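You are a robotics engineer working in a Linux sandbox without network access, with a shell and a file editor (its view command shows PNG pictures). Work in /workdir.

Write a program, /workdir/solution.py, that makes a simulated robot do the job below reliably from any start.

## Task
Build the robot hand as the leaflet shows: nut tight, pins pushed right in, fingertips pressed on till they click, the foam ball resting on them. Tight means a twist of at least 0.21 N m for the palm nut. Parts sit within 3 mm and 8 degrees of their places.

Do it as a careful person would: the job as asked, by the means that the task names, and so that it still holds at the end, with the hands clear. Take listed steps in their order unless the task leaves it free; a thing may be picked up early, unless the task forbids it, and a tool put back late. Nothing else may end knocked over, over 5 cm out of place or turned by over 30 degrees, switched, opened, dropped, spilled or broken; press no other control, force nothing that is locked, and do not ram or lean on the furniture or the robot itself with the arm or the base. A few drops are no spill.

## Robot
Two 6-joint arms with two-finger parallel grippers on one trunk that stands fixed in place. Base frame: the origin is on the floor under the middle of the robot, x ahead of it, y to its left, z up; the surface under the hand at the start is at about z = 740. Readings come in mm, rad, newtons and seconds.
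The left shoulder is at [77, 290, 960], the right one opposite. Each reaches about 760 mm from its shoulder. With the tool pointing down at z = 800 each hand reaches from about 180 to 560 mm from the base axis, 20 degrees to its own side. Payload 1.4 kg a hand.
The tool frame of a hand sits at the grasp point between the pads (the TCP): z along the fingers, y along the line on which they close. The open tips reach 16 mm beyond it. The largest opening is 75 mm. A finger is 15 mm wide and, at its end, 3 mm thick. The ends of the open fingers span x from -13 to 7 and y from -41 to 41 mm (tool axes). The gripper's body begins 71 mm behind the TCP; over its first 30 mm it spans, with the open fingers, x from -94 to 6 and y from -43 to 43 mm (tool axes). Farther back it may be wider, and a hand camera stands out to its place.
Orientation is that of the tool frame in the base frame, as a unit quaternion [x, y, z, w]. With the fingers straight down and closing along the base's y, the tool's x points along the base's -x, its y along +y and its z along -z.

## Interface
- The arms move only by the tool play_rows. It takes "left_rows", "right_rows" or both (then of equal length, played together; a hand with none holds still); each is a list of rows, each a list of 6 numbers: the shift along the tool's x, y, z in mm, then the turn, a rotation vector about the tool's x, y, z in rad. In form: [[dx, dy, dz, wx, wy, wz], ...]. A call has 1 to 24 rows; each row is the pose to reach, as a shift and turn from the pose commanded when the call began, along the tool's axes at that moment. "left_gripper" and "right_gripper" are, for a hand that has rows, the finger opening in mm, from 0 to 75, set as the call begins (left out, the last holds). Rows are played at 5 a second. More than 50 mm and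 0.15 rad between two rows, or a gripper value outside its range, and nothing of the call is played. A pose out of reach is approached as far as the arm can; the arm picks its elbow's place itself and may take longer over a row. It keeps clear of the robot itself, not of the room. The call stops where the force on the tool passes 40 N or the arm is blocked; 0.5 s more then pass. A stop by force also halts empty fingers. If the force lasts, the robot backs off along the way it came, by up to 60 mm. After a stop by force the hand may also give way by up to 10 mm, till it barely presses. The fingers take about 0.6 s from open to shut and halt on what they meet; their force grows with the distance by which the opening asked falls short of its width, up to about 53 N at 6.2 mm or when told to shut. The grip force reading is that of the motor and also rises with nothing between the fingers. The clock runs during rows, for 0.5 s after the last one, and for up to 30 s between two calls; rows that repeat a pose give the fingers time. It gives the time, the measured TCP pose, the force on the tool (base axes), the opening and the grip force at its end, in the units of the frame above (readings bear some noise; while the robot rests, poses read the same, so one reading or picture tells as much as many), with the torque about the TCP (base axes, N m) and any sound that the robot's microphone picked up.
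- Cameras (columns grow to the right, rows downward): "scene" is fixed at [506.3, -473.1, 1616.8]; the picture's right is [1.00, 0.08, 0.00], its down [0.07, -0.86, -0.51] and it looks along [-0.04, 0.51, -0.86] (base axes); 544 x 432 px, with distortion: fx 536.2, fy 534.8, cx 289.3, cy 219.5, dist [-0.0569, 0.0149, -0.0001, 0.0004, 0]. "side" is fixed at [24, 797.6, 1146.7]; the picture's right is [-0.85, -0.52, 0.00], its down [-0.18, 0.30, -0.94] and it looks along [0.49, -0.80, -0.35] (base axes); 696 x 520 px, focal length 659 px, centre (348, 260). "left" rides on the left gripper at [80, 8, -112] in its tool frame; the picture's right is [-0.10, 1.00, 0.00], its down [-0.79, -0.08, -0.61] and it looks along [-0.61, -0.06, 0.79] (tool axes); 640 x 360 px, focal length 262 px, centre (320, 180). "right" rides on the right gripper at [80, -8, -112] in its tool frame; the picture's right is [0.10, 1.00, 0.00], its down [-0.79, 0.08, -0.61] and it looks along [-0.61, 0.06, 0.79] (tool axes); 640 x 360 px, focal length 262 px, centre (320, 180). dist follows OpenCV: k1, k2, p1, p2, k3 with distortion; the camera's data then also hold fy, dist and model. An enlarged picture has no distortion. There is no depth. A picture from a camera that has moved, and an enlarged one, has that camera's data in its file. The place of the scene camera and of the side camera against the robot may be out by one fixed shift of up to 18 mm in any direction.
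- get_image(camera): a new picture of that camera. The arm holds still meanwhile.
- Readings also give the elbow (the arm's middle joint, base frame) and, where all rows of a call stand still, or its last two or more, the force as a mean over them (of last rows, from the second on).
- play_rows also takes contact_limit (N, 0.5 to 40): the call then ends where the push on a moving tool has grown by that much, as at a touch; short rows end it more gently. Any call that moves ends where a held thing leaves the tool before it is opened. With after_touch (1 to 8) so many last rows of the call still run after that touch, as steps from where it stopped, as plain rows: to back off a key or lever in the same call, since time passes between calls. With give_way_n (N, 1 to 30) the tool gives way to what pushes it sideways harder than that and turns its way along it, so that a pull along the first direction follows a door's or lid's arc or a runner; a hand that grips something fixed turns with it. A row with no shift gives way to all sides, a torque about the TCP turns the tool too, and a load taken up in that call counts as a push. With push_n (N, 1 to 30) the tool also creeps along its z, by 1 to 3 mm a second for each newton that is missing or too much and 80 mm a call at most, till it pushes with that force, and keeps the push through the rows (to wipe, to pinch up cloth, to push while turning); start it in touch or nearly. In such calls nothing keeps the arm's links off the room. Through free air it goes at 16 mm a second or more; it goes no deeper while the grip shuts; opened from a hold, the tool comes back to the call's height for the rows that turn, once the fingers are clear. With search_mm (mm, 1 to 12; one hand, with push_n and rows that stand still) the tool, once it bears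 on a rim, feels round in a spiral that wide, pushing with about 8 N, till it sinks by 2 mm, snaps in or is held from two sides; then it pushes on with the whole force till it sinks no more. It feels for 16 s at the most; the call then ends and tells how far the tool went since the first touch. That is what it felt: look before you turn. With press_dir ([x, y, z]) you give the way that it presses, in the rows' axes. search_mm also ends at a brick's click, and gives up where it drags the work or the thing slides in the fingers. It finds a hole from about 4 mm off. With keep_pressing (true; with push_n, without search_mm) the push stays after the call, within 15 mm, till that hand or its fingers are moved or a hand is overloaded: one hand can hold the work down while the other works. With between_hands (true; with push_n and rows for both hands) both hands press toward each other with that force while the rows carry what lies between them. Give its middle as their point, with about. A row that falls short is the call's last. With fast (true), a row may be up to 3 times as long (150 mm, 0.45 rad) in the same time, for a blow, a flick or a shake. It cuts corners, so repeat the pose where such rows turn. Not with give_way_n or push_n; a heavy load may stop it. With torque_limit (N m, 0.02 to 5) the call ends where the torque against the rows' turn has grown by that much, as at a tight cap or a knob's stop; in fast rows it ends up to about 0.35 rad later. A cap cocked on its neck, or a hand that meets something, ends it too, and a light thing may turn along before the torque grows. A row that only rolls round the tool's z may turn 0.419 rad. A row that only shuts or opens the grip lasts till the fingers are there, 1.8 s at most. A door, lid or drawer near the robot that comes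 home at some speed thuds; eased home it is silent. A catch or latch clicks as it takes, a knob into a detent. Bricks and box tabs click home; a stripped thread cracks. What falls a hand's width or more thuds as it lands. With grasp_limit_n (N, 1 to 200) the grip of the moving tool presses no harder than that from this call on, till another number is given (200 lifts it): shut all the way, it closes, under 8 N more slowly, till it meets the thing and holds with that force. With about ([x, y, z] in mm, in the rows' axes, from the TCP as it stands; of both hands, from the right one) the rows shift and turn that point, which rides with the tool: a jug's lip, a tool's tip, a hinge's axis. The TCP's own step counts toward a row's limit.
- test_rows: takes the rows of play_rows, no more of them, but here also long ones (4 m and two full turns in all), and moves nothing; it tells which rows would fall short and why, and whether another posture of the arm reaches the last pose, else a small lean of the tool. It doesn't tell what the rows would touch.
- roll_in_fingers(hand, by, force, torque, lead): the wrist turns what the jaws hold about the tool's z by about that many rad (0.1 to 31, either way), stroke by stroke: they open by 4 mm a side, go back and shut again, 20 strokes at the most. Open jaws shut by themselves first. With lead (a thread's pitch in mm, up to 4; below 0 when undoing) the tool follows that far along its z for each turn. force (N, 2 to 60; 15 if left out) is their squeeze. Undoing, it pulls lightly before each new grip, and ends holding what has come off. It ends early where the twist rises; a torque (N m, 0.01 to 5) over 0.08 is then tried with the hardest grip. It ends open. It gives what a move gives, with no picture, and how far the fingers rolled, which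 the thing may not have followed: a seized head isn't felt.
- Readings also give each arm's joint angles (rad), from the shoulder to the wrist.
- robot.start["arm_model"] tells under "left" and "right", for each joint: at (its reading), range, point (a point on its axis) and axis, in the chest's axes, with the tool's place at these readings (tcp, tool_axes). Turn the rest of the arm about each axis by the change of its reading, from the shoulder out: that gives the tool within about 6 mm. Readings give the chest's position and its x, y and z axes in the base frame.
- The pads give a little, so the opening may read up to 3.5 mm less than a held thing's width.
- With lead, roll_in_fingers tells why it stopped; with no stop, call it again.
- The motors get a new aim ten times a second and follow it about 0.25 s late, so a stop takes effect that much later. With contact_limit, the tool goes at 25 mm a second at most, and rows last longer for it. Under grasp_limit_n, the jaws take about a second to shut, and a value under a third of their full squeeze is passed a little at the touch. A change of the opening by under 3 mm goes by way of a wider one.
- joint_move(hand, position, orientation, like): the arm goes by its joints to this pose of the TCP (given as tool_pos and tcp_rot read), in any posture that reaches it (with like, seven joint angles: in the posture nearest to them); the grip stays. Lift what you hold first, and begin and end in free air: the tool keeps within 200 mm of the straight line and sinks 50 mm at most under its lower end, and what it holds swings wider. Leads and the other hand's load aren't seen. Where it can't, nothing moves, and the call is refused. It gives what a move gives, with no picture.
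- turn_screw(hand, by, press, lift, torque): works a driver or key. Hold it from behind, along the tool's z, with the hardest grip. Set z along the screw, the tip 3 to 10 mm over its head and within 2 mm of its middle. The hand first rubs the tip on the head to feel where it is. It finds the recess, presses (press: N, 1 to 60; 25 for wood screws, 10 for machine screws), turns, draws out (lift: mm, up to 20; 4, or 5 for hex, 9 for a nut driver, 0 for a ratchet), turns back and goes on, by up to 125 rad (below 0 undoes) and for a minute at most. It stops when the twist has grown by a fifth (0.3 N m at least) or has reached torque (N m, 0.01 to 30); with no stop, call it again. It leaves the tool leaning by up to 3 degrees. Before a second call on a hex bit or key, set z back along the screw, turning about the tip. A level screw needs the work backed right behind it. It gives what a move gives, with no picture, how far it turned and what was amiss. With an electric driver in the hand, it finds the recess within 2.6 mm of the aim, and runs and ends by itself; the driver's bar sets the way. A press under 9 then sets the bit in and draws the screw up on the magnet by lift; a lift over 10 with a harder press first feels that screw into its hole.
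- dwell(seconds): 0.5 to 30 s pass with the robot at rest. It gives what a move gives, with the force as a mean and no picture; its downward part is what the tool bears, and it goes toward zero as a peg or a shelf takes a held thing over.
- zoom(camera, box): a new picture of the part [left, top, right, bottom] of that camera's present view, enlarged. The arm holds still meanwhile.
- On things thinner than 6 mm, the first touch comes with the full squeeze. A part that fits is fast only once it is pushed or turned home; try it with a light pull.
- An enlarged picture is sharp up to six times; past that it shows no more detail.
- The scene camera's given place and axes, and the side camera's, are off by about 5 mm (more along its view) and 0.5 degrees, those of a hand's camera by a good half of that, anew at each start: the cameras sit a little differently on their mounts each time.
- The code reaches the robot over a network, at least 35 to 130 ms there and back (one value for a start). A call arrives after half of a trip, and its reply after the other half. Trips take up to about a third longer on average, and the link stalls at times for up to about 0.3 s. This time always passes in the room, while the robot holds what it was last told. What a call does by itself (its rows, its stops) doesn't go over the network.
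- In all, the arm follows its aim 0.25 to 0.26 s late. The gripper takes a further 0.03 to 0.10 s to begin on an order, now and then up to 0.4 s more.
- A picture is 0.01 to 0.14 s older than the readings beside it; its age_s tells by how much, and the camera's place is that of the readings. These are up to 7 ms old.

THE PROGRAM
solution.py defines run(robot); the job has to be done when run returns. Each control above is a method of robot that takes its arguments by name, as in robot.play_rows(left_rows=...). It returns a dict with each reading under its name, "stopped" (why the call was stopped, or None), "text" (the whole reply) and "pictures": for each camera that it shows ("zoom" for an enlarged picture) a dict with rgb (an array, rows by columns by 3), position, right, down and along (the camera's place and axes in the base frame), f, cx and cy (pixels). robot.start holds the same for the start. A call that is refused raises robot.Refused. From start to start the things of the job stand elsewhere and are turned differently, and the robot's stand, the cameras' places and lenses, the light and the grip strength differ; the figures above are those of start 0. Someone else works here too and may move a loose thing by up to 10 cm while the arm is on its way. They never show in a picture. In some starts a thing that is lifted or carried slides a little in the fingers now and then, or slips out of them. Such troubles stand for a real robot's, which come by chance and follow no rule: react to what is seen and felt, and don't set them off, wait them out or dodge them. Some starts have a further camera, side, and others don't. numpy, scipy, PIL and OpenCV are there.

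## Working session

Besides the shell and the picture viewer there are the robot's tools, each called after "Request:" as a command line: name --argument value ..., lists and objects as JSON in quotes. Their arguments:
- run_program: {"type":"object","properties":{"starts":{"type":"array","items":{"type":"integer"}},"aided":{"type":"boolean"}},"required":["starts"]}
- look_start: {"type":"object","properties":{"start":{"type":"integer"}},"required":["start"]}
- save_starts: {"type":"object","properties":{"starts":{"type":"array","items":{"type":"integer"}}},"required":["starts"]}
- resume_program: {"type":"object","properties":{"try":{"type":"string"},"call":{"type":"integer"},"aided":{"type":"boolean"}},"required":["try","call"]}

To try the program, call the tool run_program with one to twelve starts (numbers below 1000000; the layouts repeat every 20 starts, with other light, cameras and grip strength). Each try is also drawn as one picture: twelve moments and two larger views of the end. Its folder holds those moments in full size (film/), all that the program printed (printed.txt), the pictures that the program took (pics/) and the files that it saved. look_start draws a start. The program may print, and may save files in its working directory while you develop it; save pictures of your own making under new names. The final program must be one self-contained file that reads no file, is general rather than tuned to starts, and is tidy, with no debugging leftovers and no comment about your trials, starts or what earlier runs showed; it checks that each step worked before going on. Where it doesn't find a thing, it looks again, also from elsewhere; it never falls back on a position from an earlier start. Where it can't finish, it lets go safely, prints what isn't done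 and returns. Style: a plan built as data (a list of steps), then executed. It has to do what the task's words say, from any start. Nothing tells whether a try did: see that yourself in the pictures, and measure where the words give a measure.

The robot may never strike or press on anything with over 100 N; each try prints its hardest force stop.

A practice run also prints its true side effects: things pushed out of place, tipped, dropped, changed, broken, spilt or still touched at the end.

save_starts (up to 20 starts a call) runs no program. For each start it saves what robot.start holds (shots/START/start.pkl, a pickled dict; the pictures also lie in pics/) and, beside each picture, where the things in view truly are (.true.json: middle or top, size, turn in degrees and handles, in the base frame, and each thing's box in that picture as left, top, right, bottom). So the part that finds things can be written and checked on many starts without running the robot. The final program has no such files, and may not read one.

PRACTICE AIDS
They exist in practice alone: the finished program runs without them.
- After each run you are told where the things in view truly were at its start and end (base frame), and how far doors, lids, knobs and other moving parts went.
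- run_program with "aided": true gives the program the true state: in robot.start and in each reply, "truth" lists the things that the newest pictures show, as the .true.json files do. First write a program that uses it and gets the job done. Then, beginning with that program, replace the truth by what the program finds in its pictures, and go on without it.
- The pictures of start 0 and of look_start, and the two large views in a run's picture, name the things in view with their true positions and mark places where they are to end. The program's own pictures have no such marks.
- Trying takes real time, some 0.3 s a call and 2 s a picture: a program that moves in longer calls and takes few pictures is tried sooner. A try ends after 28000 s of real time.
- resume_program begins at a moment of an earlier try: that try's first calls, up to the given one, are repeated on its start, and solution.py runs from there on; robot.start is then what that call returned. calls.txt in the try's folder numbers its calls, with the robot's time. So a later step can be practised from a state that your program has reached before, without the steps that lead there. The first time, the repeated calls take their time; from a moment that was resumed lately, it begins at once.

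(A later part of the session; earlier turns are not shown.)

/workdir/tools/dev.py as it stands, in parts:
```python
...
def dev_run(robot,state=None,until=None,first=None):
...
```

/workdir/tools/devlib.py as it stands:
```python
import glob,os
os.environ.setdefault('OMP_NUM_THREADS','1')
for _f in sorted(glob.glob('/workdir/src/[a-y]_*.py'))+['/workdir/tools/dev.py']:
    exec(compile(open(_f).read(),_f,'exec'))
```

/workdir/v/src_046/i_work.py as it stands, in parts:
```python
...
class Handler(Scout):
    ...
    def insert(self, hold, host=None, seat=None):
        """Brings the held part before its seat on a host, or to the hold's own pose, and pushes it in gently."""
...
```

Request:
run_program --starts '[220,221,222,223,224,225,226,227,228,233]'

```text
start 220: the program ran to its end; ended at 1543 s after 987 calls; force stops 0; side effects: none; picture: runs/046_start220/film.png
truly, at the start (base frame, mm): wrist base middle [560.0, 70.0, 787.0], turned -113.0 degrees; palm plate middle [326.0, 248.0, 755.0], turned 83.0 degrees; finger motor middle [504.0, 244.0, 764.0], turned 129.0 degrees; robot finger middle [526.0, -141.0, 795.0], turned 10.0 degrees; knuckle pin middle [338.0, 3.0, 748.0], turned -55.0 degrees; finger motor middle [309.0, 103.0, 764.0], turned -2.0 degrees; robot finger middle [536.0, -200.0, 795.0], turned 10.0 degrees; knuckle pin middle [290.0, -61.0, 748.0], turned -111.0 degrees; finger motor middle [538.0, 376.0, 764.0], turned -88.0 degrees; robot finger middle [546.0, -259.0, 795.0], turned 10.0 degrees; knuckle pin middle [314.0, -139.0, 748.0], turned -114.0 degrees; small foam ball middle [291.0, -276.0, 765.0], turned -91.0 degrees; fingertip middle [536.0, -41.0, 750.0], turned 130.0 degrees; fingertip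 middle [442.0, -119.0, 750.0], turned 89.0 degrees; fingertip middle [328.0, -187.0, 750.0], turned -76.0 degrees; palm nut middle [418.0, 434.0, 747.0], turned 75.0 degrees
truly, at the end (base frame, mm): wrist base middle [329.0, -6.0, 787.0], turned -134.0 degrees; palm plate middle [319.0, -9.0, 827.0], turned 106.0 degrees; finger motor middle [345.0, -22.0, 794.0], turned 90.0 degrees; robot finger middle [339.0, 35.0, 867.0], turned 76.0 degrees; knuckle pin middle [360.0, -50.0, 832.0], turned -46.0 degrees; finger motor middle [335.0, 16.0, 794.0], turned -60.0 degrees; robot finger middle [359.0, -36.0, 867.0], turned -44.0 degrees; knuckle pin middle [275.0, -12.0, 832.0], turned -163.0 degrees; finger motor middle [307.0, -13.0, 794.0], turned 153.0 degrees; robot finger middle [288.0, -18.0, 867.0], turned -164.0 degrees; knuckle pin middle [350.0, 42.0, 833.0], turned 75.0 degrees; small foam ball middle [329.0, -6.0, 946.0], turned 63.0 degrees; fingertip middle [333.0, 10.0, 915.0], turned 179.0 degrees; fingertip middle [312.0, -11.0, 915.0], turned 120.0 degrees; fingertip middle [341.0, -19.0, 915.0], turned -89.0 degrees; palm nut middle [329.0, -6.0, 827.0], turned -34.0 degrees
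The hand is built.

start 221: the program ran to its end; ended at 1839 s after 1187 calls; force stops 0; side effects: none; picture: runs/046_start221/film.png
truly, at the start (base frame, mm): wrist base middle [464.0, 92.0, 787.0], turned 76.0 degrees; palm plate middle [667.0, 316.0, 755.0], turned 132.0 degrees; finger motor middle [597.0, -92.0, 764.0], turned -58.0 degrees; robot finger middle [521.0, -202.0, 795.0], turned -32.0 degrees; knuckle pin middle [395.0, -14.0, 748.0], turned -158.0 degrees; finger motor middle [585.0, -6.0, 764.0], turned 117.0 degrees; robot finger middle [489.0, -253.0, 795.0], turned -32.0 degrees; knuckle pin middle [346.0, -34.0, 748.0], turned -135.0 degrees; finger motor middle [797.0, 188.0, 764.0], turned -94.0 degrees; robot finger middle [457.0, -304.0, 795.0], turned -32.0 degrees; knuckle pin middle [359.0, -106.0, 748.0], turned -120.0 degrees; small foam ball middle [370.0, -342.0, 765.0], turned -50.0 degrees; fingertip middle [661.0, -91.0, 750.0], turned 11.0 degrees; fingertip middle [534.0, -58.0, 750.0], turned -104.0 degrees; fingertip middle [422.0, -183.0, 750.0], turned -85.0 degrees; palm nut middle [597.0, 188.0, 747.0], turned 158.0 degrees
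truly, at the end (base frame, mm): wrist base middle [360.0, -24.0, 787.0], turned 75.0 degrees; palm plate middle [349.0, -21.0, 827.0], turned 74.0 degrees; finger motor middle [337.0, -18.0, 794.0], turned -80.0 degrees; robot finger middle [390.0, 5.0, 867.0], turned 44.0 degrees; knuckle pin middle [311.0, -1.0, 832.0], turned 165.0 degrees; finger motor middle [365.0, -47.0, 794.0], turned 178.0 degrees; robot finger middle [370.0, -66.0, 867.0], turned -76.0 degrees; knuckle pin middle [404.0, 5.0, 833.0], turned 42.0 degrees; finger motor middle [376.0, -8.0, 794.0], turned -33.0 degrees; robot finger middle [319.0, -13.0, 867.0], turned 164.0 degrees; knuckle pin middle [363.0, -78.0, 832.0], turned -75.0 degrees; small foam ball middle [359.0, -25.0, 946.0], turned 2.0 degrees; fingertip middle [372.0, -12.0, 916.0], turned 47.0 degrees; fingertip middle [343.0, -20.0, 915.0], turned -89.0 degrees; fingertip middle [363.0, -42.0, 915.0], turned -119.0 degrees; palm nut middle [360.0, -24.0, 827.0], turned 95.0 degrees
stand the wrist base within reach: the motor had to be dragged within reach
stand the wrist base within reach: the motor had to be dragged within reach
stand the wrist base within reach: the left arm stopped in row 11 (left hand): the held thing left the tool; the commanded pose is now the measured one
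stand the wrist base within reach: the pin is not where it was
stand the wrist base within reach: the right arm stopped in row 9 (right hand): the held thing left the tool; the commanded pose is now the measured one
stand the wrist base within reach: the jaws do not get round the wrist base
stand the wrist base within reach: the jaws do not get round the wrist base
The hand is built.

start 222: the program ran to its end; ended at 1597 s after 1085 calls; force stops 0; side effects: none; picture: runs/046_start222/film.png
truly, at the start (base frame, mm): wrist base middle [423.0, 139.0, 787.0], turned -9.0 degrees; palm plate middle [344.0, 365.0, 755.0], turned 69.0 degrees; finger motor middle [512.0, -29.0, 764.0], turned -57.0 degrees; robot finger middle [589.0, -156.0, 795.0], turned -5.0 degrees; knuckle pin middle [389.0, -74.0, 748.0], turned -91.0 degrees; finger motor middle [637.0, 0.0, 764.0], turned -120.0 degrees; robot finger middle [584.0, -216.0, 795.0], turned -5.0 degrees; knuckle pin middle [401.0, -125.0, 748.0], turned -80.0 degrees; finger motor middle [564.0, 465.0, 764.0], turned 179.0 degrees; robot finger middle [579.0, -276.0, 795.0], turned -5.0 degrees; knuckle pin middle [323.0, -137.0, 748.0], turned -90.0 degrees; small foam ball middle [476.0, -296.0, 766.0], turned -99.0 degrees; fingertip middle [526.0, 88.0, 750.0], turned 65.0 degrees; fingertip middle [361.0, -4.0, 750.0], turned -97.0 degrees; fingertip middle [522.0, -179.0, 750.0], turned -120.0 degrees; palm nut middle [548.0, 335.0, 747.0], turned -57.0 degrees
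truly, at the end (base frame, mm): wrist base middle [359.0, 40.0, 787.0], turned 0.0 degrees; palm plate middle [359.0, 50.0, 827.0], turned 1.0 degrees; finger motor middle [359.0, 63.0, 794.0], turned -119.0 degrees; robot finger middle [359.0, 82.0, 867.0], turned 91.0 degrees; knuckle pin middle [309.0, 21.0, 832.0], turned -148.0 degrees; finger motor middle [379.0, 28.0, 794.0], turned -132.0 degrees; robot finger middle [397.0, 20.0, 867.0], turned -29.0 degrees; knuckle pin middle [401.0, 6.0, 833.0], turned -31.0 degrees; finger motor middle [339.0, 28.0, 794.0], turned -165.0 degrees; robot finger middle [323.0, 18.0, 867.0], turned -149.0 degrees; knuckle pin middle [368.0, 93.0, 832.0], turned 96.0 degrees; small foam ball middle [359.0, 40.0, 946.0], turned -49.0 degrees; fingertip middle [374.0, 32.0, 915.0], turned 21.0 degrees; fingertip middle [344.0, 31.0, 915.0], turned -30.0 degrees; fingertip middle [359.0, 57.0, 915.0], turned -68.0 degrees; palm nut middle [359.0, 40.0, 827.0], turned 153.0 degrees
stand the wrist base within reach: the left arm stopped in row 10 (left hand): the held thing left the tool; the commanded pose is now the measured one
put the first motor on the wrist base: the motor is not where it was
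The hand is built.

start 223: the program ran to its end; ended at 1605 s after 1052 calls; force stops 0; side effects: none; picture: runs/046_start223/film.png
truly, at the start (base frame, mm): wrist base middle [521.0, 89.0, 787.0], turned -135.0 degrees; palm plate middle [330.0, 108.0, 755.0], turned -100.0 degrees; finger motor middle [466.0, -68.0, 764.0], turned -5.0 degrees; robot finger middle [606.0, -104.0, 795.0], turned -14.0 degrees; knuckle pin middle [362.0, -85.0, 748.0], turned -93.0 degrees; finger motor middle [576.0, 218.0, 764.0], turned 110.0 degrees; robot finger middle [592.0, -163.0, 795.0], turned -14.0 degrees; knuckle pin middle [285.0, -134.0, 748.0], turned -107.0 degrees; finger motor middle [573.0, 313.0, 764.0], turned -135.0 degrees; robot finger middle [578.0, -221.0, 795.0], turned -14.0 degrees; knuckle pin middle [314.0, -214.0, 748.0], turned -92.0 degrees; small foam ball middle [476.0, -273.0, 765.0], turned -4.0 degrees; fingertip middle [421.0, -68.0, 750.0], turned -68.0 degrees; fingertip middle [407.0, 5.0, 750.0], turned -103.0 degrees; fingertip middle [513.0, -93.0, 750.0], turned -78.0 degrees; palm nut middle [471.0, 352.0, 747.0], turned 123.0 degrees
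truly, at the end (base frame, mm): wrist base middle [355.0, 66.0, 787.0], turned -126.0 degrees; palm plate middle [364.0, 59.0, 827.0], turned -126.0 degrees; finger motor middle [358.0, 88.0, 794.0], turned 46.0 degrees; robot finger middle [390.0, 41.0, 867.0], turned -36.0 degrees; knuckle pin middle [392.0, 27.0, 832.0], turned -36.0 degrees; finger motor middle [374.0, 52.0, 794.0], turned 68.0 degrees; robot finger middle [360.0, 108.0, 867.0], turned 84.0 degrees; knuckle pin middle [371.0, 118.0, 832.0], turned 85.0 degrees; finger motor middle [334.0, 57.0, 794.0], turned -103.0 degrees; robot finger middle [317.0, 48.0, 867.0], turned -156.0 degrees; knuckle pin middle [302.0, 54.0, 833.0], turned -156.0 degrees; small foam ball middle [355.0, 65.0, 945.0], turned 51.0 degrees; fingertip middle [340.0, 59.0, 915.0], turned -20.0 degrees; fingertip middle [370.0, 56.0, 915.0], turned -99.0 degrees; fingertip middle [358.0, 83.0, 915.0], turned -22.0 degrees; palm nut middle [355.0, 66.0, 827.0], turned 56.0 degrees
put the first motor on the wrist base: the motor is not where it was
The hand is built.

start 224: the program ran to its end; ended at 1503 s after 986 calls; force stops 0; side effects: none; picture: runs/046_start224/film.png
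truly, at the start (base frame, mm): wrist base middle [353.0, 124.0, 787.0], turned 102.0 degrees; palm plate middle [491.0, 371.0, 755.0], turned 117.0 degrees; finger motor middle [416.0, 241.0, 764.0], turned 164.0 degrees; robot finger middle [562.0, -21.0, 795.0], turned 11.0 degrees; knuckle pin middle [320.0, 9.0, 748.0], turned -76.0 degrees; finger motor middle [296.0, 371.0, 764.0], turned -61.0 degrees; robot finger middle [573.0, -80.0, 795.0], turned 11.0 degrees; knuckle pin middle [379.0, -36.0, 748.0], turned -89.0 degrees; finger motor middle [612.0, 396.0, 764.0], turned -89.0 degrees; robot finger middle [584.0, -139.0, 795.0], turned 11.0 degrees; knuckle pin middle [345.0, -98.0, 748.0], turned -94.0 degrees; small foam ball middle [479.0, -163.0, 765.0], turned 101.0 degrees; fingertip middle [475.0, 87.0, 750.0], turned 110.0 degrees; fingertip middle [456.0, -17.0, 750.0], turned -66.0 degrees; fingertip middle [492.0, -77.0, 750.0], turned 79.0 degrees; palm nut middle [507.0, 184.0, 747.0], turned 173.0 degrees
truly, at the end (base frame, mm): wrist base middle [391.0, 80.0, 787.0], turned 142.0 degrees; palm plate middle [385.0, 71.0, 827.0], turned 142.0 degrees; finger motor middle [413.0, 76.0, 794.0], turned 148.0 degrees; robot finger middle [365.0, 46.0, 867.0], turned -128.0 degrees; knuckle pin middle [351.0, 44.0, 832.0], turned -129.0 degrees; finger motor middle [376.0, 61.0, 794.0], turned 180.0 degrees; robot finger middle [375.0, 119.0, 867.0], turned 112.0 degrees; knuckle pin middle [443.0, 62.0, 832.0], turned -6.0 degrees; finger motor middle [382.0, 101.0, 794.0], turned -171.0 degrees; robot finger middle [433.0, 73.0, 867.0], turned -8.0 degrees; knuckle pin middle [380.0, 132.0, 833.0], turned 112.0 degrees; small foam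 ball middle [391.0, 80.0, 946.0], turned 136.0 degrees; fingertip middle [408.0, 76.0, 916.0], turned 95.0 degrees; fingertip middle [385.0, 95.0, 915.0], turned -92.0 degrees; fingertip middle [380.0, 66.0, 915.0], turned 105.0 degrees; palm nut middle [391.0, 80.0, 827.0], turned 154.0 degrees
The hand is built.

start 225: the program ran to its end; ended at 1841 s after 1190 calls; force stops 0; side effects: none; picture: runs/046_start225/film.png
truly, at the start (base frame, mm): wrist base middle [571.0, -15.0, 787.0], turned -55.0 degrees; palm plate middle [376.0, 198.0, 755.0], turned 140.0 degrees; finger motor middle [648.0, 182.0, 764.0], turned 172.0 degrees; robot finger middle [544.0, -192.0, 795.0], turned 9.0 degrees; knuckle pin middle [368.0, 2.0, 748.0], turned -89.0 degrees; finger motor middle [594.0, 189.0, 764.0], turned -28.0 degrees; robot finger middle [553.0, -252.0, 795.0], turned 9.0 degrees; knuckle pin middle [350.0, -141.0, 748.0], turned -69.0 degrees; finger motor middle [668.0, 287.0, 764.0], turned -87.0 degrees; robot finger middle [562.0, -311.0, 795.0], turned 9.0 degrees; knuckle pin middle [436.0, -241.0, 748.0], turned -115.0 degrees; small foam ball middle [343.0, -316.0, 766.0], turned -123.0 degrees; fingertip middle [449.0, -54.0, 750.0], turned -179.0 degrees; fingertip middle [444.0, -108.0, 750.0], turned -64.0 degrees; fingertip middle [384.0, -208.0, 750.0], turned -90.0 degrees; palm nut middle [453.0, 447.0, 747.0], turned -150.0 degrees
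truly, at the end (base frame, mm): wrist base middle [344.0, -2.0, 787.0], turned -16.0 degrees; palm plate middle [333.0, -4.0, 827.0], turned 104.0 degrees; finger motor middle [321.0, -7.0, 794.0], turned 176.0 degrees; robot finger middle [372.0, -33.0, 867.0], turned -46.0 degrees; knuckle pin middle [289.0, -5.0, 832.0], turned -166.0 degrees; finger motor middle [349.0, 20.0, 794.0], turned -129.0 degrees; robot finger middle [302.0, -12.0, 867.0], turned -166.0 degrees; knuckle pin middle [367.0, 46.0, 833.0], turned 74.0 degrees; finger motor middle [359.0, -18.0, 794.0], turned -129.0 degrees; robot finger middle [355.0, 39.0, 867.0], turned 74.0 degrees; knuckle pin middle [372.0, -47.0, 832.0], turned -44.0 degrees; small foam ball middle [342.0, -2.0, 945.0], turned -80.0 degrees; fingertip middle [347.0, 15.0, 915.0], turned -157.0 degrees; fingertip middle [355.0, -15.0, 916.0], turned -63.0 degrees; fingertip middle [326.0, -6.0, 915.0], turned -50.0 degrees; palm nut middle [344.0, -2.0, 827.0], turned 113.0 degrees
put the first motor on the wrist base: the left arm stopped in row 4 (left hand): the held thing left the tool; the commanded pose is now the measured one
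put the third motor on the wrist base: the motor had to be dragged within reach
put the third fingertip on the third finger: the fingertip does not go in
The hand is built.

start 226: the program ran to its end; ended at 1415 s after 945 calls; force stops 0; side effects: none; picture: runs/046_start226/film.png
truly, at the start (base frame, mm): wrist base middle [476.0, 118.0, 787.0], turned 94.0 degrees; palm plate middle [450.0, 338.0, 755.0], turned -15.0 degrees; finger motor middle [615.0, 153.0, 764.0], turned -59.0 degrees; robot finger middle [606.0, 11.0, 795.0], turned 3.0 degrees; knuckle pin middle [369.0, -5.0, 748.0], turned -111.0 degrees; finger motor middle [528.0, 517.0, 764.0], turned 57.0 degrees; robot finger middle [609.0, -49.0, 795.0], turned 3.0 degrees; knuckle pin middle [361.0, -72.0, 748.0], turned -93.0 degrees; finger motor middle [291.0, 191.0, 764.0], turned -85.0 degrees; robot finger middle [611.0, -109.0, 795.0], turned 3.0 degrees; knuckle pin middle [295.0, -67.0, 748.0], turned -86.0 degrees; small foam ball middle [554.0, -219.0, 765.0], turned 58.0 degrees; fingertip middle [570.0, 96.0, 750.0], turned -70.0 degrees; fingertip middle [315.0, 15.0, 750.0], turned -90.0 degrees; fingertip middle [434.0, -41.0, 750.0], turned 160.0 degrees; palm nut middle [328.0, 406.0, 747.0], turned -103.0 degrees
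truly, at the end (base frame, mm): wrist base middle [387.0, 155.0, 787.0], turned 92.0 degrees; palm plate middle [393.0, 145.0, 827.0], turned -147.0 degrees; finger motor middle [399.0, 135.0, 794.0], turned -97.0 degrees; robot finger middle [410.0, 119.0, 867.0], turned -57.0 degrees; knuckle pin middle [333.0, 161.0, 833.0], turned -175.0 degrees; finger motor middle [364.0, 154.0, 794.0], turned 33.0 degrees; robot finger middle [407.0, 192.0, 867.0], turned 63.0 degrees; knuckle pin middle [408.0, 105.0, 832.0], turned -56.0 degrees; finger motor middle [397.0, 175.0, 794.0], turned -18.0 degrees; robot finger middle [345.0, 152.0, 867.0], turned -177.0 degrees; knuckle pin middle [420.0, 197.0, 832.0], turned 63.0 degrees; small foam ball middle [388.0, 154.0, 946.0], turned 104.0 degrees; fingertip middle [395.0, 170.0, 915.0], turned -65.0 degrees; fingertip middle [397.0, 139.0, 916.0], turned -20.0 degrees; fingertip middle [370.0, 153.0, 915.0], turned 155.0 degrees; palm nut middle [387.0, 155.0, 827.0], turned 146.0 degrees
The hand is built.

start 227: the program ran to its end; ended at 1320 s after 919 calls; force stops 0; side effects: none; picture: runs/046_start227/film.png
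truly, at the start (base frame, mm): wrist base middle [251.0, 153.0, 787.0], turned 84.0 degrees; palm plate middle [325.0, 383.0, 755.0], turned -143.0 degrees; finger motor middle [562.0, 311.0, 764.0], turned -113.0 degrees; robot finger middle [505.0, 103.0, 795.0], turned 1.0 degrees; knuckle pin middle [388.0, 126.0, 748.0], turned -94.0 degrees; finger motor middle [423.0, 243.0, 764.0], turned -172.0 degrees; robot finger middle [505.0, 43.0, 795.0], turned 1.0 degrees; knuckle pin middle [371.0, 28.0, 748.0], turned -66.0 degrees; finger motor middle [467.0, 369.0, 764.0], turned 19.0 degrees; robot finger middle [506.0, -17.0, 795.0], turned 1.0 degrees; knuckle pin middle [254.0, -80.0, 748.0], turned -112.0 degrees; small foam ball middle [440.0, -258.0, 765.0], turned 68.0 degrees; fingertip middle [282.0, 29.0, 750.0], turned -81.0 degrees; fingertip middle [426.0, 61.0, 750.0], turned -114.0 degrees; fingertip middle [461.0, -109.0, 750.0], turned -125.0 degrees; palm nut middle [307.0, 551.0, 747.0], turned -132.0 degrees
truly, at the end (base frame, mm): wrist base middle [407.0, 245.0, 787.0], turned 103.0 degrees; palm plate middle [414.0, 236.0, 827.0], turned -138.0 degrees; finger motor middle [385.0, 240.0, 794.0], turned -112.0 degrees; robot finger middle [366.0, 235.0, 867.0], turned -168.0 degrees; knuckle pin middle [436.0, 199.0, 832.0], turned -47.0 degrees; finger motor middle [423.0, 228.0, 794.0], turned 167.0 degrees; robot finger middle [421.0, 285.0, 867.0], turned 72.0 degrees; knuckle pin middle [434.0, 292.0, 832.0], turned 73.0 degrees; finger motor middle [414.0, 266.0, 794.0], turned 65.0 degrees; robot finger middle [436.0, 213.0, 867.0], turned -48.0 degrees; knuckle pin middle [354.0, 242.0, 833.0], turned -170.0 degrees;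 small foam ball middle [407.0, 244.0, 945.0], turned 155.0 degrees; fingertip middle [391.0, 241.0, 915.0], turned -36.0 degrees; fingertip middle [413.0, 261.0, 916.0], turned -40.0 degrees; fingertip middle [419.0, 231.0, 915.0], turned -120.0 degrees; palm nut middle [407.0, 245.0, 827.0], turned 98.0 degrees
The hand is built.

start 228: the program ran to its end; ended at 248 s after 145 calls; force stops 0; side effects: none; picture: runs/046_start228/film.png
truly, at the start (base frame, mm): wrist base middle [455.0, 145.0, 787.0], turned -134.0 degrees; palm plate middle [274.0, 253.0, 755.0], turned -12.0 degrees; finger motor middle [407.0, 305.0, 764.0], turned 66.0 degrees; robot finger middle [503.0, -11.0, 795.0], turned -8.0 degrees; knuckle pin middle [222.0, 106.0, 748.0], turned -121.0 degrees; finger motor middle [391.0, 439.0, 764.0], turned 56.0 degrees; robot finger middle [495.0, -70.0, 795.0], turned -8.0 degrees; knuckle pin middle [355.0, 15.0, 748.0], turned -94.0 degrees; finger motor middle [240.0, 414.0, 764.0], turned 46.0 degrees; robot finger middle [487.0, -130.0, 795.0], turned -8.0 degrees; knuckle pin middle [302.0, -107.0, 748.0], turned -66.0 degrees; small foam ball middle [341.0, -203.0, 766.0], turned -93.0 degrees; fingertip middle [308.0, 79.0, 750.0], turned -171.0 degrees; fingertip middle [301.0, 27.0, 750.0], turned -105.0 degrees; fingertip middle [404.0, -141.0, 750.0], turned 10.0 degrees; palm nut middle [300.0, 366.0, 747.0], turned 29.0 degrees
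truly, at the end (base frame, mm): wrist base middle [455.0, 145.0, 787.0], turned -134.0 degrees; palm plate middle [274.0, 253.0, 755.0], turned -12.0 degrees; finger motor middle [407.0, 305.0, 764.0], turned 66.0 degrees; robot finger middle [503.0, -11.0, 795.0], turned -8.0 degrees; knuckle pin middle [190.0, 59.0, 748.0], turned -122.0 degrees; finger motor middle [391.0, 439.0, 764.0], turned 56.0 degrees; robot finger middle [495.0, -70.0, 795.0], turned -8.0 degrees; knuckle pin middle [335.0, -24.0, 748.0], turned -120.0 degrees; finger motor middle [240.0, 414.0, 764.0], turned 46.0 degrees; robot finger middle [487.0, -130.0, 795.0], turned -8.0 degrees; knuckle pin middle [302.0, -107.0, 748.0], turned -66.0 degrees; small foam ball middle [341.0, -203.0, 766.0], turned -93.0 degrees; fingertip middle [252.0, 40.0, 750.0], turned 174.0 degrees; fingertip middle [301.0, 27.0, 750.0], turned -105.0 degrees; fingertip middle [404.0, -141.0, 750.0], turned 10.0 degrees; palm nut middle [300.0, 366.0, 747.0], turned 29.0 degrees
stand the wrist base within reach: the pin had to be dragged within reach
stand the wrist base within reach: no hand gets at the pin
stand the wrist base within reach: no hand gets at the pin
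stand the wrist base within reach: no hand gets at the pin
stand the wrist base within reach: no hand gets at the pin
stand the wrist base within reach: no hand gets at the pin
stand the wrist base within reach: no hand gets at the pin
stand the wrist base within reach: no hand gets at the pin
stand the wrist base within reach: no hand gets at the pin
Not done: stand the wrist base within reach; take the arms' bearings there; put the first motor on the wrist base; put the second motor on the wrist base; put the third motor on the wrist base; put the palm plate on the wrist base; put the palm nut on the palm plate; tighten the palm nut; number the sockets; put the first finger on the palm plate; put the second finger on the palm plate; put the third finger on the palm plate; put the first pin on the palm plate; push the first pin right in; put the second pin on the palm plate; push the second pin right in; put the third pin on the palm plate; push the third pin right in; put the first fingertip on the first finger; put the second fingertip on the second finger; put the third fingertip on the third finger; put the foam ball on the palm plate; take the hands away

start 233: the program ran to its end; ended at 1681 s after 1091 calls; force stops 0; side effects: none; picture: runs/046_start233/film.png
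truly, at the start (base frame, mm): wrist base middle [502.0, 104.0, 787.0], turned 2.0 degrees; palm plate middle [273.0, 260.0, 755.0], turned 15.0 degrees; finger motor middle [437.0, 227.0, 764.0], turned 17.0 degrees; robot finger middle [482.0, -40.0, 795.0], turned 31.0 degrees; knuckle pin middle [343.0, 145.0, 748.0], turned -118.0 degrees; finger motor middle [370.0, 520.0, 764.0], turned -54.0 degrees; robot finger middle [513.0, -91.0, 795.0], turned 31.0 degrees; knuckle pin middle [254.0, 12.0, 748.0], turned -120.0 degrees; finger motor middle [434.0, 334.0, 764.0], turned -161.0 degrees; robot finger middle [544.0, -143.0, 795.0], turned 31.0 degrees; knuckle pin middle [240.0, -96.0, 748.0], turned -82.0 degrees; small foam ball middle [432.0, -243.0, 765.0], turned -133.0 degrees; fingertip middle [406.0, 120.0, 750.0], turned 85.0 degrees; fingertip middle [405.0, 42.0, 750.0], turned 68.0 degrees; fingertip middle [401.0, -108.0, 750.0], turned -89.0 degrees; palm nut middle [537.0, 575.0, 747.0], turned 170.0 degrees
truly, at the end (base frame, mm): wrist base middle [329.0, 6.0, 787.0], turned -18.0 degrees; palm plate middle [318.0, 3.0, 827.0], turned 103.0 degrees; finger motor middle [336.0, 27.0, 794.0], turned 86.0 degrees; robot finger middle [287.0, -4.0, 867.0], turned -167.0 degrees; knuckle pin middle [275.0, 4.0, 832.0], turned -167.0 degrees; finger motor middle [307.0, 1.0, 794.0], turned 123.0 degrees; robot finger middle [358.0, -25.0, 867.0], turned -47.0 degrees; knuckle pin middle [357.0, -40.0, 832.0], turned -46.0 degrees; finger motor middle [344.0, -11.0, 794.0], turned 145.0 degrees; robot finger middle [341.0, 46.0, 867.0], turned 73.0 degrees; knuckle pin middle [353.0, 53.0, 833.0], turned 79.0 degrees; small foam ball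 middle [329.0, 6.0, 946.0], turned -92.0 degrees; fingertip middle [312.0, 2.0, 915.0], turned 81.0 degrees; fingertip middle [341.0, -7.0, 915.0], turned -6.0 degrees; fingertip middle [334.0, 22.0, 915.0], turned -48.0 degrees; palm nut middle [329.0, 6.0, 827.0], turned 94.0 degrees
put the third fingertip on the third finger: the fingertip does not go in
The hand is built.
```

```bash
cd /workdir; cp solution.py v/solution_046.py; cat > solution.py <<'E'
import sys; sys.path.insert(0,'/workdir/tools')
from devlib import *
def run(robot): dev_run(robot,until='stand the wrist base')
E
tail -150 runs/046_start233/calls.txt | cut -c1-110 | head -30; ls runs/046_start233/pics | tail -70 | grep png | tr '\n' ' '
```

```text
942 1473.1 s play_rows
943 1473.2 s zoom
944 1473.3 s zoom
945 1474.4 s play_rows
946 1475.2 s play_rows
947 1475.2 s zoom
948 1475.4 s zoom
949 1476.7 s play_rows
950 1477.4 s play_rows
951 1478.2 s play_rows
952 1479.0 s play_rows
953 1480.5 s play_rows
954 1481.5 s play_rows
955 1486.1 s play_rows
956 1487.1 s play_rows
957 1491.7 s play_rows
958 1493.8 s play_rows
959 1493.9 s zoom
960 1494.0 s zoom
961 1495.1 s play_rows
962 1495.9 s play_rows
963 1495.9 s zoom
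964 1496.1 s zoom
965 1497.4 s play_rows
966 1498.1 s play_rows
967 1498.9 s play_rows
968 1499.7 s play_rows
969 1501.3 s play_rows
970 1502.2 s play_rows
971 1506.8 s play_rows
823_zoom.png 833_zoom.png 834_zoom.png 839_zoom.png 840_zoom.png 848_zoom.png 849_zoom.png 851_zoom.png 852_zoom.png 865_zoom.png 873_zoom.png 879_zoom.png 881_zoom.png 895_zoom.png 897_zoom.png 906_zoom.png 907_zoom.png 910_zoom.png 911_zoom.png 924_zoom.png 926_zoom.png 938_zoom.png 939_zoom.png 941_zoom.png 942_zoom.png 952_zoom.png 953_zoom.png 956_zoom.png 957_zoom.png 975_zoom.png 977_zoom.png 987_zoom.png 988_zoom.png 993_zoom.png 994_zoom.png 
```

Request:
run_program --starts '[228,221]'

```text
start 228: the program ran to its end; ended at 249 s after 143 calls; force stops 0; side effects: none; picture: runs/047_start228/film.png
truly, at the start (base frame, mm): wrist base middle [455.0, 145.0, 787.0], turned -134.0 degrees; palm plate middle [274.0, 253.0, 755.0], turned -12.0 degrees; finger motor middle [407.0, 305.0, 764.0], turned 66.0 degrees; robot finger middle [503.0, -11.0, 795.0], turned -8.0 degrees; knuckle pin middle [222.0, 106.0, 748.0], turned -121.0 degrees; finger motor middle [391.0, 439.0, 764.0], turned 56.0 degrees; robot finger middle [495.0, -70.0, 795.0], turned -8.0 degrees; knuckle pin middle [355.0, 15.0, 748.0], turned -94.0 degrees; finger motor middle [240.0, 414.0, 764.0], turned 46.0 degrees; robot finger middle [487.0, -130.0, 795.0], turned -8.0 degrees; knuckle pin middle [302.0, -107.0, 748.0], turned -66.0 degrees; small foam ball middle [341.0, -203.0, 766.0], turned -93.0 degrees; fingertip middle [308.0, 79.0, 750.0], turned -171.0 degrees; fingertip middle [301.0, 27.0, 750.0], turned -105.0 degrees; fingertip middle [404.0, -141.0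, 750.0], turned 10.0 degrees; palm nut middle [300.0, 366.0, 747.0], turned 29.0 degrees
truly, at the end (base frame, mm): wrist base middle [455.0, 145.0, 787.0], turned -134.0 degrees; palm plate middle [274.0, 253.0, 755.0], turned -12.0 degrees; finger motor middle [407.0, 305.0, 764.0], turned 66.0 degrees; robot finger middle [503.0, -11.0, 795.0], turned -8.0 degrees; knuckle pin middle [186.0, 60.0, 748.0], turned -121.0 degrees; finger motor middle [391.0, 439.0, 764.0], turned 56.0 degrees; robot finger middle [495.0, -70.0, 795.0], turned -8.0 degrees; knuckle pin middle [335.0, -23.0, 748.0], turned -120.0 degrees; finger motor middle [240.0, 414.0, 764.0], turned 46.0 degrees; robot finger middle [487.0, -130.0, 795.0], turned -8.0 degrees; knuckle pin middle [302.0, -107.0, 748.0], turned -66.0 degrees; small foam ball middle [341.0, -203.0, 766.0], turned -93.0 degrees; fingertip middle [253.0, 40.0, 750.0], turned 174.0 degrees; fingertip middle [301.0, 27.0, 750.0], turned -105.0 degrees; fingertip middle [404.0, -141.0, 750.0], turned 10.0 degrees; palm nut middle [300.0, 366.0, 747.0], turned 29.0 degrees
stand the wrist base within reach: the pin had to be dragged within reach
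stand the wrist base within reach: no hand gets at the pin
stand the wrist base within reach: no hand gets at the pin
stand the wrist base within reach: no hand gets at the pin
stand the wrist base within reach: no hand gets at the pin
stand the wrist base within reach: no hand gets at the pin
stand the wrist base within reach: no hand gets at the pin
stand the wrist base within reach: no hand gets at the pin
stand the wrist base within reach: no hand gets at the pin
FAILED at stand the wrist base within reach

start 221: the program ran to its end; ended at 326 s after 212 calls; force stops 0; side effects: none; picture: runs/047_start221/film.png
truly, at the start (base frame, mm): wrist base middle [464.0, 92.0, 787.0], turned 76.0 degrees; palm plate middle [667.0, 316.0, 755.0], turned 132.0 degrees; finger motor middle [597.0, -92.0, 764.0], turned -58.0 degrees; robot finger middle [521.0, -202.0, 795.0], turned -32.0 degrees; knuckle pin middle [395.0, -14.0, 748.0], turned -158.0 degrees; finger motor middle [585.0, -6.0, 764.0], turned 117.0 degrees; robot finger middle [489.0, -253.0, 795.0], turned -32.0 degrees; knuckle pin middle [346.0, -34.0, 748.0], turned -135.0 degrees; finger motor middle [797.0, 188.0, 764.0], turned -94.0 degrees; robot finger middle [457.0, -304.0, 795.0], turned -32.0 degrees; knuckle pin middle [359.0, -106.0, 748.0], turned -120.0 degrees; small foam ball middle [370.0, -342.0, 765.0], turned -50.0 degrees; fingertip middle [661.0, -91.0, 750.0], turned 11.0 degrees; fingertip middle [534.0, -58.0, 750.0], turned -104.0 degrees; fingertip middle [422.0, -183.0, 750.0], turned -85.0 degrees; palm nut middle [597.0, 188.0, 747.0], turned 158.0 degrees
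truly, at the end (base frame, mm): wrist base middle [359.0, -17.0, 787.0], turned 76.0 degrees; palm plate middle [667.0, 316.0, 755.0], turned 132.0 degrees; finger motor middle [597.0, -92.0, 764.0], turned -58.0 degrees; robot finger middle [521.0, -202.0, 795.0], turned -32.0 degrees; knuckle pin middle [256.0, -124.0, 748.0], turned -150.0 degrees; finger motor middle [585.0, -6.0, 764.0], turned 117.0 degrees; robot finger middle [489.0, -253.0, 795.0], turned -32.0 degrees; knuckle pin middle [508.0, 187.0, 748.0], turned -91.0 degrees; finger motor middle [736.0, 205.0, 753.0], turned -108.0 degrees; robot finger middle [457.0, -304.0, 795.0], turned -32.0 degrees; knuckle pin middle [464.0, -128.0, 748.0], turned -60.0 degrees; small foam ball middle [370.0, -342.0, 765.0], turned -50.0 degrees; fingertip middle [661.0, -91.0, 750.0], turned 11.0 degrees; fingertip middle [534.0, -58.0, 750.0], turned -104.0 degrees; fingertip middle [422.0, -183.0, 750.0], turned -85.0 degrees; palm nut middle [597.0, 188.0, 747.0], turned 158.0 degrees
stand the wrist base within reach: the motor had to be dragged within reach
stand the wrist base within reach: the motor had to be dragged within reach
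```

```bash
cd /workdir; cp v/solution_046.py solution.py; grep -v "wrist base s=" runs/047_start228/dev.txt | cut -c1-170 | head -40; echo; grep -v "wrist base s=" runs/047_start221/dev.txt | cut -c1-170 | tail -22; ls runs/047_start228/*.pkl; grep -E "pick|put_down|setback" runs/043_start148/dev.txt | head -12 | cut -c1-120; cat tools/fuzz.py | cut -c1-240
```

```text
=== saved after look over the table t=15 cpu=19 23
=== saved after take the arms' bearings t=104 cpu=24 69
=== saved after count the parts t=104 cpu=24 69
  fit 43 c76 t=128 l pin s=0.60 n=160 d=[ 0.5 -2.7  3. ] r=[0.9 1.  1.6] z=8.7 tilt=[-49.5  28.8]
    settle l within 3 calls 1 gap 0.7 lead [0 0 0 0 0 0]
  fit 44 c78 t=130 l pin s=0.65 n=162 d=[ 0.6 -0.8 -0.3] r=[-0.5  0.  -0.3] z=8.3 tilt=[-49.4  29.1]
    settle l within 1.2 calls 3 gap 0.8 lead [ 2  3  7 -8 -5  5]
!!! setback the pin had to be dragged within reach drag < unblock < fetch < put_aside < set_base < work
  fit 45 c103 t=171 l pin s=0.70 n=152 d=[ 1.1 -0.  -0.7] r=[-0.1 -1.1 -0.1] z=7.1 tilt=[-57.2   3.8]
    settle l within 3 calls 1 gap 2.8 lead [0 0 0 0 0 0]
  fit 46 c105 t=172 l pin s=0.70 n=149 d=[-0.  -0.3 -0.1] r=[ 0.  -0.2  0.1] z=7.0 tilt=[-57.2   3.7]
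    settle l within 1.2 calls 2 gap 0.7 lead [ 1  0  9 -7  1  1]
  pick pin l lean -0 open 38 cost 0.01 w=17.1 at [342.   27.6]
  fit 47 c114 t=182 l pin* s=0.66 n=119 d=[-0.1 -0.   0.3] r=[ 0.9 -0.3  0.2] z=48.7 tilt=[-49.9  28.2]
  fit 48 c114 t=182 l pin* s=0.66 n=119 d=[-0.2  0.   0.5] r=[ 0.9 -0.2  0.1] z=48.8 tilt=[-49.9  28.2]
    settle l within 2 calls 2 gap 1.1 lead [-1  1  4 -1 -4 -3]
  put_down l lean -0 open 38 cost 0.04 at [323.8  -9. ] yaw -30
  fit 49 c124 t=194 l fingertip s=0.90 n=63 d=[ 1.3 -0.1  1.1] r=[-0.7 -0.1 -0.1] z=0.8 tilt=[-0.1  0.2]
    settle l within 3 calls 1 gap 2.9 lead [0 0 0 0 0 0]
  fit 50 c126 t=195 l fingertip s=0.88 n=64 d=[-0.5 -0.2  0.3] r=[-0.2 -0.1 -0.2] z=1.1 tilt=[-0.2  0.4]
    settle l within 1.2 calls 2 gap 1.0 lead [ 1  3  3 -4 -3 -2]
  pick fingertip l lean -0 open 36 cost 0.00 w=14.8 at [300.   91.4]
  fit 51 c135 t=205 l fingertip* s=0.90 n=40 d=[-0.   0.2  0.1] r=[0.3 1.3 0. ] z=43.8 tilt=[ 1.6 -0.4]
  fit 52 c135 t=205 l fingertip* s=0.89 n=41 d=[ 0.   0.1 -0. ] r=[0.8 1.5 0. ] z=43.6 tilt=[ 1.9 -0.9]
    settle l within 2 calls 2 gap 1.1 lead [ 2  4  4 -5  2  4]
  put_down l lean -0 open 36 cost 0.07 at [245.  51.] yaw -60
!!! setback no hand gets at the pin unblock < fetch < put_aside < set_base < work
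!!! setback no hand gets at the pin unblock < fetch < put_aside < set_base < work
!!! setback no hand gets at the pin unblock < fetch < put_aside < set_base < work
!!! setback no hand gets at the pin unblock < fetch < put_aside < set_base < work
!!! setback no hand gets at the pin unblock < fetch < put_aside < set_base < work
!!! setback no hand gets at the pin unblock < fetch < put_aside < set_base < work
!!! setback no hand gets at the pin unblock < fetch < put_aside < set_base < work
!!! setback no hand gets at the pin unblock < fetch < put_aside < set_base < work

    settle l within 3 calls 2 gap 0.7 lead [ 0  7  2  0 -1  6]
  fit 54 c150 t=239 l pin s=0.75 n=149 d=[-0.   0.2 -0.1] r=[ 0.2 -0.1  0.3] z=7.1 tilt=[-40.6  40.4]
    settle l within 1.2 calls 4 gap 1.8 lead [  1  -4  16 -25   1   3]
  pick pin l lean 1 open 38 cost 0.00 w=17.2 at [348.4 -46.5]
  fit 55 c161 t=255 l pin* s=0.76 n=122 d=[ 0.5 -0.   0.4] r=[ 1.3 -0.3  0.3] z=51.5 tilt=[-57.3   0. ]
  fit 56 c161 t=255 l pin* s=0.76 n=122 d=[ 0.5 -0.   0.4] r=[ 1.3 -0.3  0.3] z=51.5 tilt=[-57.3   0. ]
    settle l within 2 calls 2 gap 0.5 lead [-2  9 -7  3 -3 -2]
  put_down l lean -0 open 38 cost 0.28 at [512. 177.] yaw 0
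  fit 57 c171 t=270 l motor s=0.72 n=301 d=[-1.9  1.6 -0.6] r=[ 0.3  0.9 -0.9] z=10.1 tilt=[-54.9  16.2]
  fit 58 c171 t=270 l motor s=0.51 n=214 d=[-0.2  0.4  0.6] r=[ 0.1  0.2 -0.2] z=11.4 tilt=[ 54.9 -16.4]
    settle l within 3 calls 1 gap 2.6 lead [0 0 0 0 0 0]
  fit 59 c173 t=271 l motor s=0.77 n=294 d=[-0.1 -0.2  0.7] r=[-0.  0. -0.] z=10.8 tilt=[-54.9  16.3]
    settle l within 1.2 calls 4 gap 0.8 lead [ -3   1  16 -11  -2  -6]
!!! setback the motor had to be dragged within reach drag < unblock < fetch < put_aside < set_base < work
    settle l within 3 calls 2 gap 2.8 lead [1 6 0 0 2 1]
    settle l within 1.2 calls 3 gap 0.8 lead [ 3  4  1 -1 -6  2]
  pick wrist base l lean 8 open 28 cost 0.01 w=7.7 at [473.6  80.1]
  fit 62 c206 t=318 l wrist base* s=0.74 n=1166 d=[ 0.5 -0.3  0.2] r=[-0.2 -0.2 -0.1] z=43.4 tilt=[ 0.2 -0.2]
  fit 63 c206 t=318 l wrist base* s=0.74 n=1170 d=[ 0.5 -0.3  0.2] r=[-0.2 -0.2 -0.1] z=43.4 tilt=[ 0.2 -0.2]
    settle l within 2 calls 2 gap 1.9 lead [ 0  7 -1 -4  0  4]
  put_down l lean 8 open 28 cost 0.01 at [371. -33.] yaw -73
=== saved after stand the wrist base within reach t=326 cpu=47 212
runs/047_start228/replies.pkl
runs/047_start228/state_23.pkl
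runs/047_start228/state_69.pkl
  pick pin l lean 0 open 38 cost 0.01 w=17.2 at [354.6  16.3]
  put_down l lean -0 open 38 cost 0.09 at [365.1 -54. ] yaw 0
  pick pin r lean 52 open 38 cost 2.36 w=16.8 at [221.6 111.6]
  put_down r lean 54 open 38 cost 2.56 at [245. 120.] yaw -90
  pick pin l lean -0 open 38 cost 0.02 w=17.2 at [364.7 -54.4]
  put_down l lean -0 open 38 cost 0.02 at [365.1 -54. ] yaw 0
  pick fingertip l lean -0 open 36 cost 0.00 w=14.9 at [314.6  79.6]
  put_down l lean -0 open 36 cost 0.08 at [245.  51.] yaw -60
  pick wrist base l lean -0 open 28 cost 0.01 w=7.6 at [462.3 144. ]
  put_down l lean -0 open 28 cost 0.00 at [392. 114.] yaw -5
  pick motor l lean 0 open 46 cost 0.00 w=24.8 at [401.7 438.7]
  pick motor l lean 11 open 46 cost 0.02 w=25.1 at [415.4 304.4]
"""kinematic runs from saved states with parts moved and dropped at random; reports failures and collisions"""
import sys; sys.path.insert(0,'/workdir/tools')
from dry import *
import traceback,io,contextlib
G={}
def plausible(w,part,T):
    pts=carry(T,part.kind.skin); c=carry(T,part.kind.middle)
    i=np.round((c[:2]-GRID[0,0])/CELL).astype(int)
    if (i<0).any() or (i>=GRID.shape[:2]).any() or w.bench.margin[tuple(i)]<part.kind.radius: return False
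    if np.linalg.norm(pts[:,:2]-w.bench.base.T[:2,3],axis=1).min()<56 and part.kind is not BASE: return False
    return cdist(pts,w.bench.cloud(part)[:,:3]).min()>6
def sight(self,arm,part,known=None):
    rng=G['rng']; G['target']=part
    if not known and part.rest is not UPRIGHT and part.kind not in (BASE,BALL) and rng.random()<G['move']:
        for _ in range(20):
            a=rng.uniform(0,7); c=part.centre
            T=shift(*(c+rng.uniform(30,100)*np.array([np.cos(a),np.sin(a),0])))@turn(EZ*rng.uniform(-.5,.5))@shift(*-c)@part.T
            if plausible(self,part,T) and np.linalg.norm(self.nearest_foot(part)-T[:2,3])<700:
                part.T=T; G['events'].append(f'move {part.kind.name} {part.centre[:2].round()}'); raise Astray('moved',part)
    return Fit(part.T,np.eye(6),.9,100)
Scout.sight=sight
def muster(self,kinds,near=None):
    lost=[p for p in G['parts'] if p not in self.bench.parts]
    if lost and near is not None:
        for arm in self.out:
            T=self.viewpoint(arm,np.r_[near[:2],TABLE],400 if arm.held else 340)
            if T is not None:
                with suppress(Setback): self.travel(arm,T,75)
    for p in lost: p.T=G['true'].pop(p,p.T)
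    self.bench.parts=list(G['parts'])
Scout.muster=muster
_drag=Handler.drag
def drag(self,part,hold,end):
    way=unit((end.T-hold.T)[:3,3]); G['events'].append(f'drag {part.kind.name}')
    try: _drag(self,part,hold,end)
    except Astray as e:
        if 'dragged' in str(e): part.T=shift(*way*G['rng'].uniform(25,50))@part.T
        raise
Handler.drag=drag
_sweep=Arm.sweep
def sweep(self,path):
    rng,w,part=G['rng'],G['w'],self.held
    if part and part.kind is not BASE and rng.random()<G['drop']:
        cut=rng.integers(1,len(path)); c=self.true(path[cut-1])[:2,3]
        for _ in range(30):
            rests=[r for r in part.kind.rests if r is not UPRIGHT]
            T=standing(*(c+rng.normal(0,35,2)),rng.uniform(0,7))@inv(standing(0,0,0))@part.kind.resting(rests[rng.integers(len(rests))],(0,0),7)[0]
            if plausible(w,part,T):
                _sweep(self,path[:cut]); self.width=self.robot.r[self.side+'_grip_width']=0; G['true'][part]=T
                G['events'].append(f'drop {part.kind.name} rest {part.kind.rests.index(part.kind.rest(T))} {T[:2,3].round()}'); raise Setback('dropped')
    _sweep(self,path)
Arm.sweep=sweep
_play=Fake.play_rows
def play_rows(s,**k):
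    side='left' if 'left_rows' in k else 'right'; arm=s.w.arms[side=='right']; T0,w0=arm.T,arm.width
    r=_play(s,**k); stack=[f.name for f in traceback.extract_stack()[::-1]]
    if k.get(side+'_gripper')==0 and 'fly' in stack: r[side+'_grip_width']=0
    w1=r[side+'_grip_width']; T1=arm.true(arm.chain.inverse(pose(Rotation.from_quat(r[side+'_tcp_rot']).as_matrix(),r[side+'_tool_pos'])))
    skip=[arm.held,G.get('target') if 'sweep' not in stack else None]
    if w1<47 and 'clamp' in stack or 'screw' in stack: skip+=s.w.bench.built
    for p in s.w.bench.parts:
        if p in skip or p in G['true'] or np.linalg.norm(p.centre-T1[:3,3])>330: continue
        cl=carry(p.T,p.kind.skin)
        for sh in (1,) if 'sweep' in stack else (.33,.66,1):
            d=gripper(w0+(w1-w0)*sh).distance(carry(inv(blend(T0,T1,sh)),cl)).min()
            if d<-1.2: G['hits'].setdefault((p.kind.name,'<'.join(n for n in stack[2:8] if n not in('g','follow'))),round(d,1))
    return r
Fake.play_rows=play_rows
def fuzz(seed,verbose=False):
    rng=np.random.default_rng(seed)
    runs=sorted(glob.glob('/workdir/runs/0[234][9043]_start*/state_*.pkl')); runs=[f for f in runs if f.split('/')[-2][:3] in('029','030','034','043')]
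    class R: start=None; Refused=Exception
    while True:
        f=runs[rng.integers(len(runs))]
        try: w=load(R,f[len('/workdir/runs/'):])
        except Exception: continue
        if 3<len(w.todo)<len(w.plan)-4: break
    r=Fake.__new__(Fake); r.start=w.robot.start; r.r=dict(max((a.reply for a in w.arms),key=lambda x:x['clock'])); r.n=r.rows=r.turned=r.looks=0; r.w=w; w.robot=r
    for a in w.arms: a.robot=r; a.sent=a.read; a.halted=False
    r.cmd={a.side:a.sent for a in w.arms}
    G.update(rng=rng,w=w,parts=list(w.bench.parts),true={},events=[],hits={},move=.2,drop=.06,target=None)
    devlib.LOGF[0]=sys.stdout if verbose else open(os.devnull,'w')
    todo=list(w.todo); kinds={s.kind for s in todo[:3]}|({FINGER} if any('sockets' in s.text for s in todo[:3]) else set()); w.todo=todo[:max(i for i,s in enumerate(todo) if s.kind in kinds-{None})+1]; out=io.StringIO(); t0=time.process_tim
    with contextlib.redirect_stdout(sys.stdout if verbose else out): sb=w.work()
    odd=[l for l in out.getvalue().split('\n') if l and not l.endswith(('moved','dropped','within reach'))]
    print(seed,f[14:-4],'FAIL' if w.todo else 'ok',round(time.process_time()-t0),len(G['events']),*([G['events'][-4:],sorted(set(odd)),G['hits']] if w.todo or odd or G['hits'] else []),flush=True)
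    if w.todo: print('   ',' < '.join(f.name for f in traceback.extract_tb(sb.__traceback__)[::-1]),flush=True)
    if w.todo:
        w.robot=None
        for a in w.arms: a.robot=None
        w.plan=None; w.todo=[s.text for s in w.todo]; pickle.dump(w,open(f'/tmp/fz/fail_{seed}.pkl','wb'))
    return w
def failed(seed):
    w=pickle.load(open(f'/tmp/fz/fail_{seed}.pkl','rb')); w.plan=make_plan(); w.todo=[s for s in w.plan if s.text in w.todo]; return w
def draw(w,k=1.0):
    b=w.bench; im=cv2.resize(np.uint8(np.dstack([np.clip(b.margin*4,0,70)]*3)),None,fx=CELL*k,fy=CELL*k)
    px=lambda p:(int((p[1]-GRID[0,0,1])*k),int((p[0]-GRID[0,0,0])*k))
    for c in b.fixtures: cv2.circle(im,px(c),2,(160,160,160),-1)
    for p in b.parts:
        for c in carry(p.T,p.kind.skin): cv2.circle(im,px(c),1,(0,160,255) if p.built else (255,80,0) if p.rest is p.kind.rests[0] else (255,255,0),-1)
    return im[:int(600*k),int(200*k):int(1000*k)][::-1,::-1]
if __name__=='__main__':
    os.makedirs('/tmp/fz',exist_ok=True); os.chdir('/tmp/fz')
    if len(sys.argv)==2: fuzz(int(sys.argv[1]),True)
    else:
        for k in range(int(sys.argv[1]),int(sys.argv[2])): fuzz(k)
```

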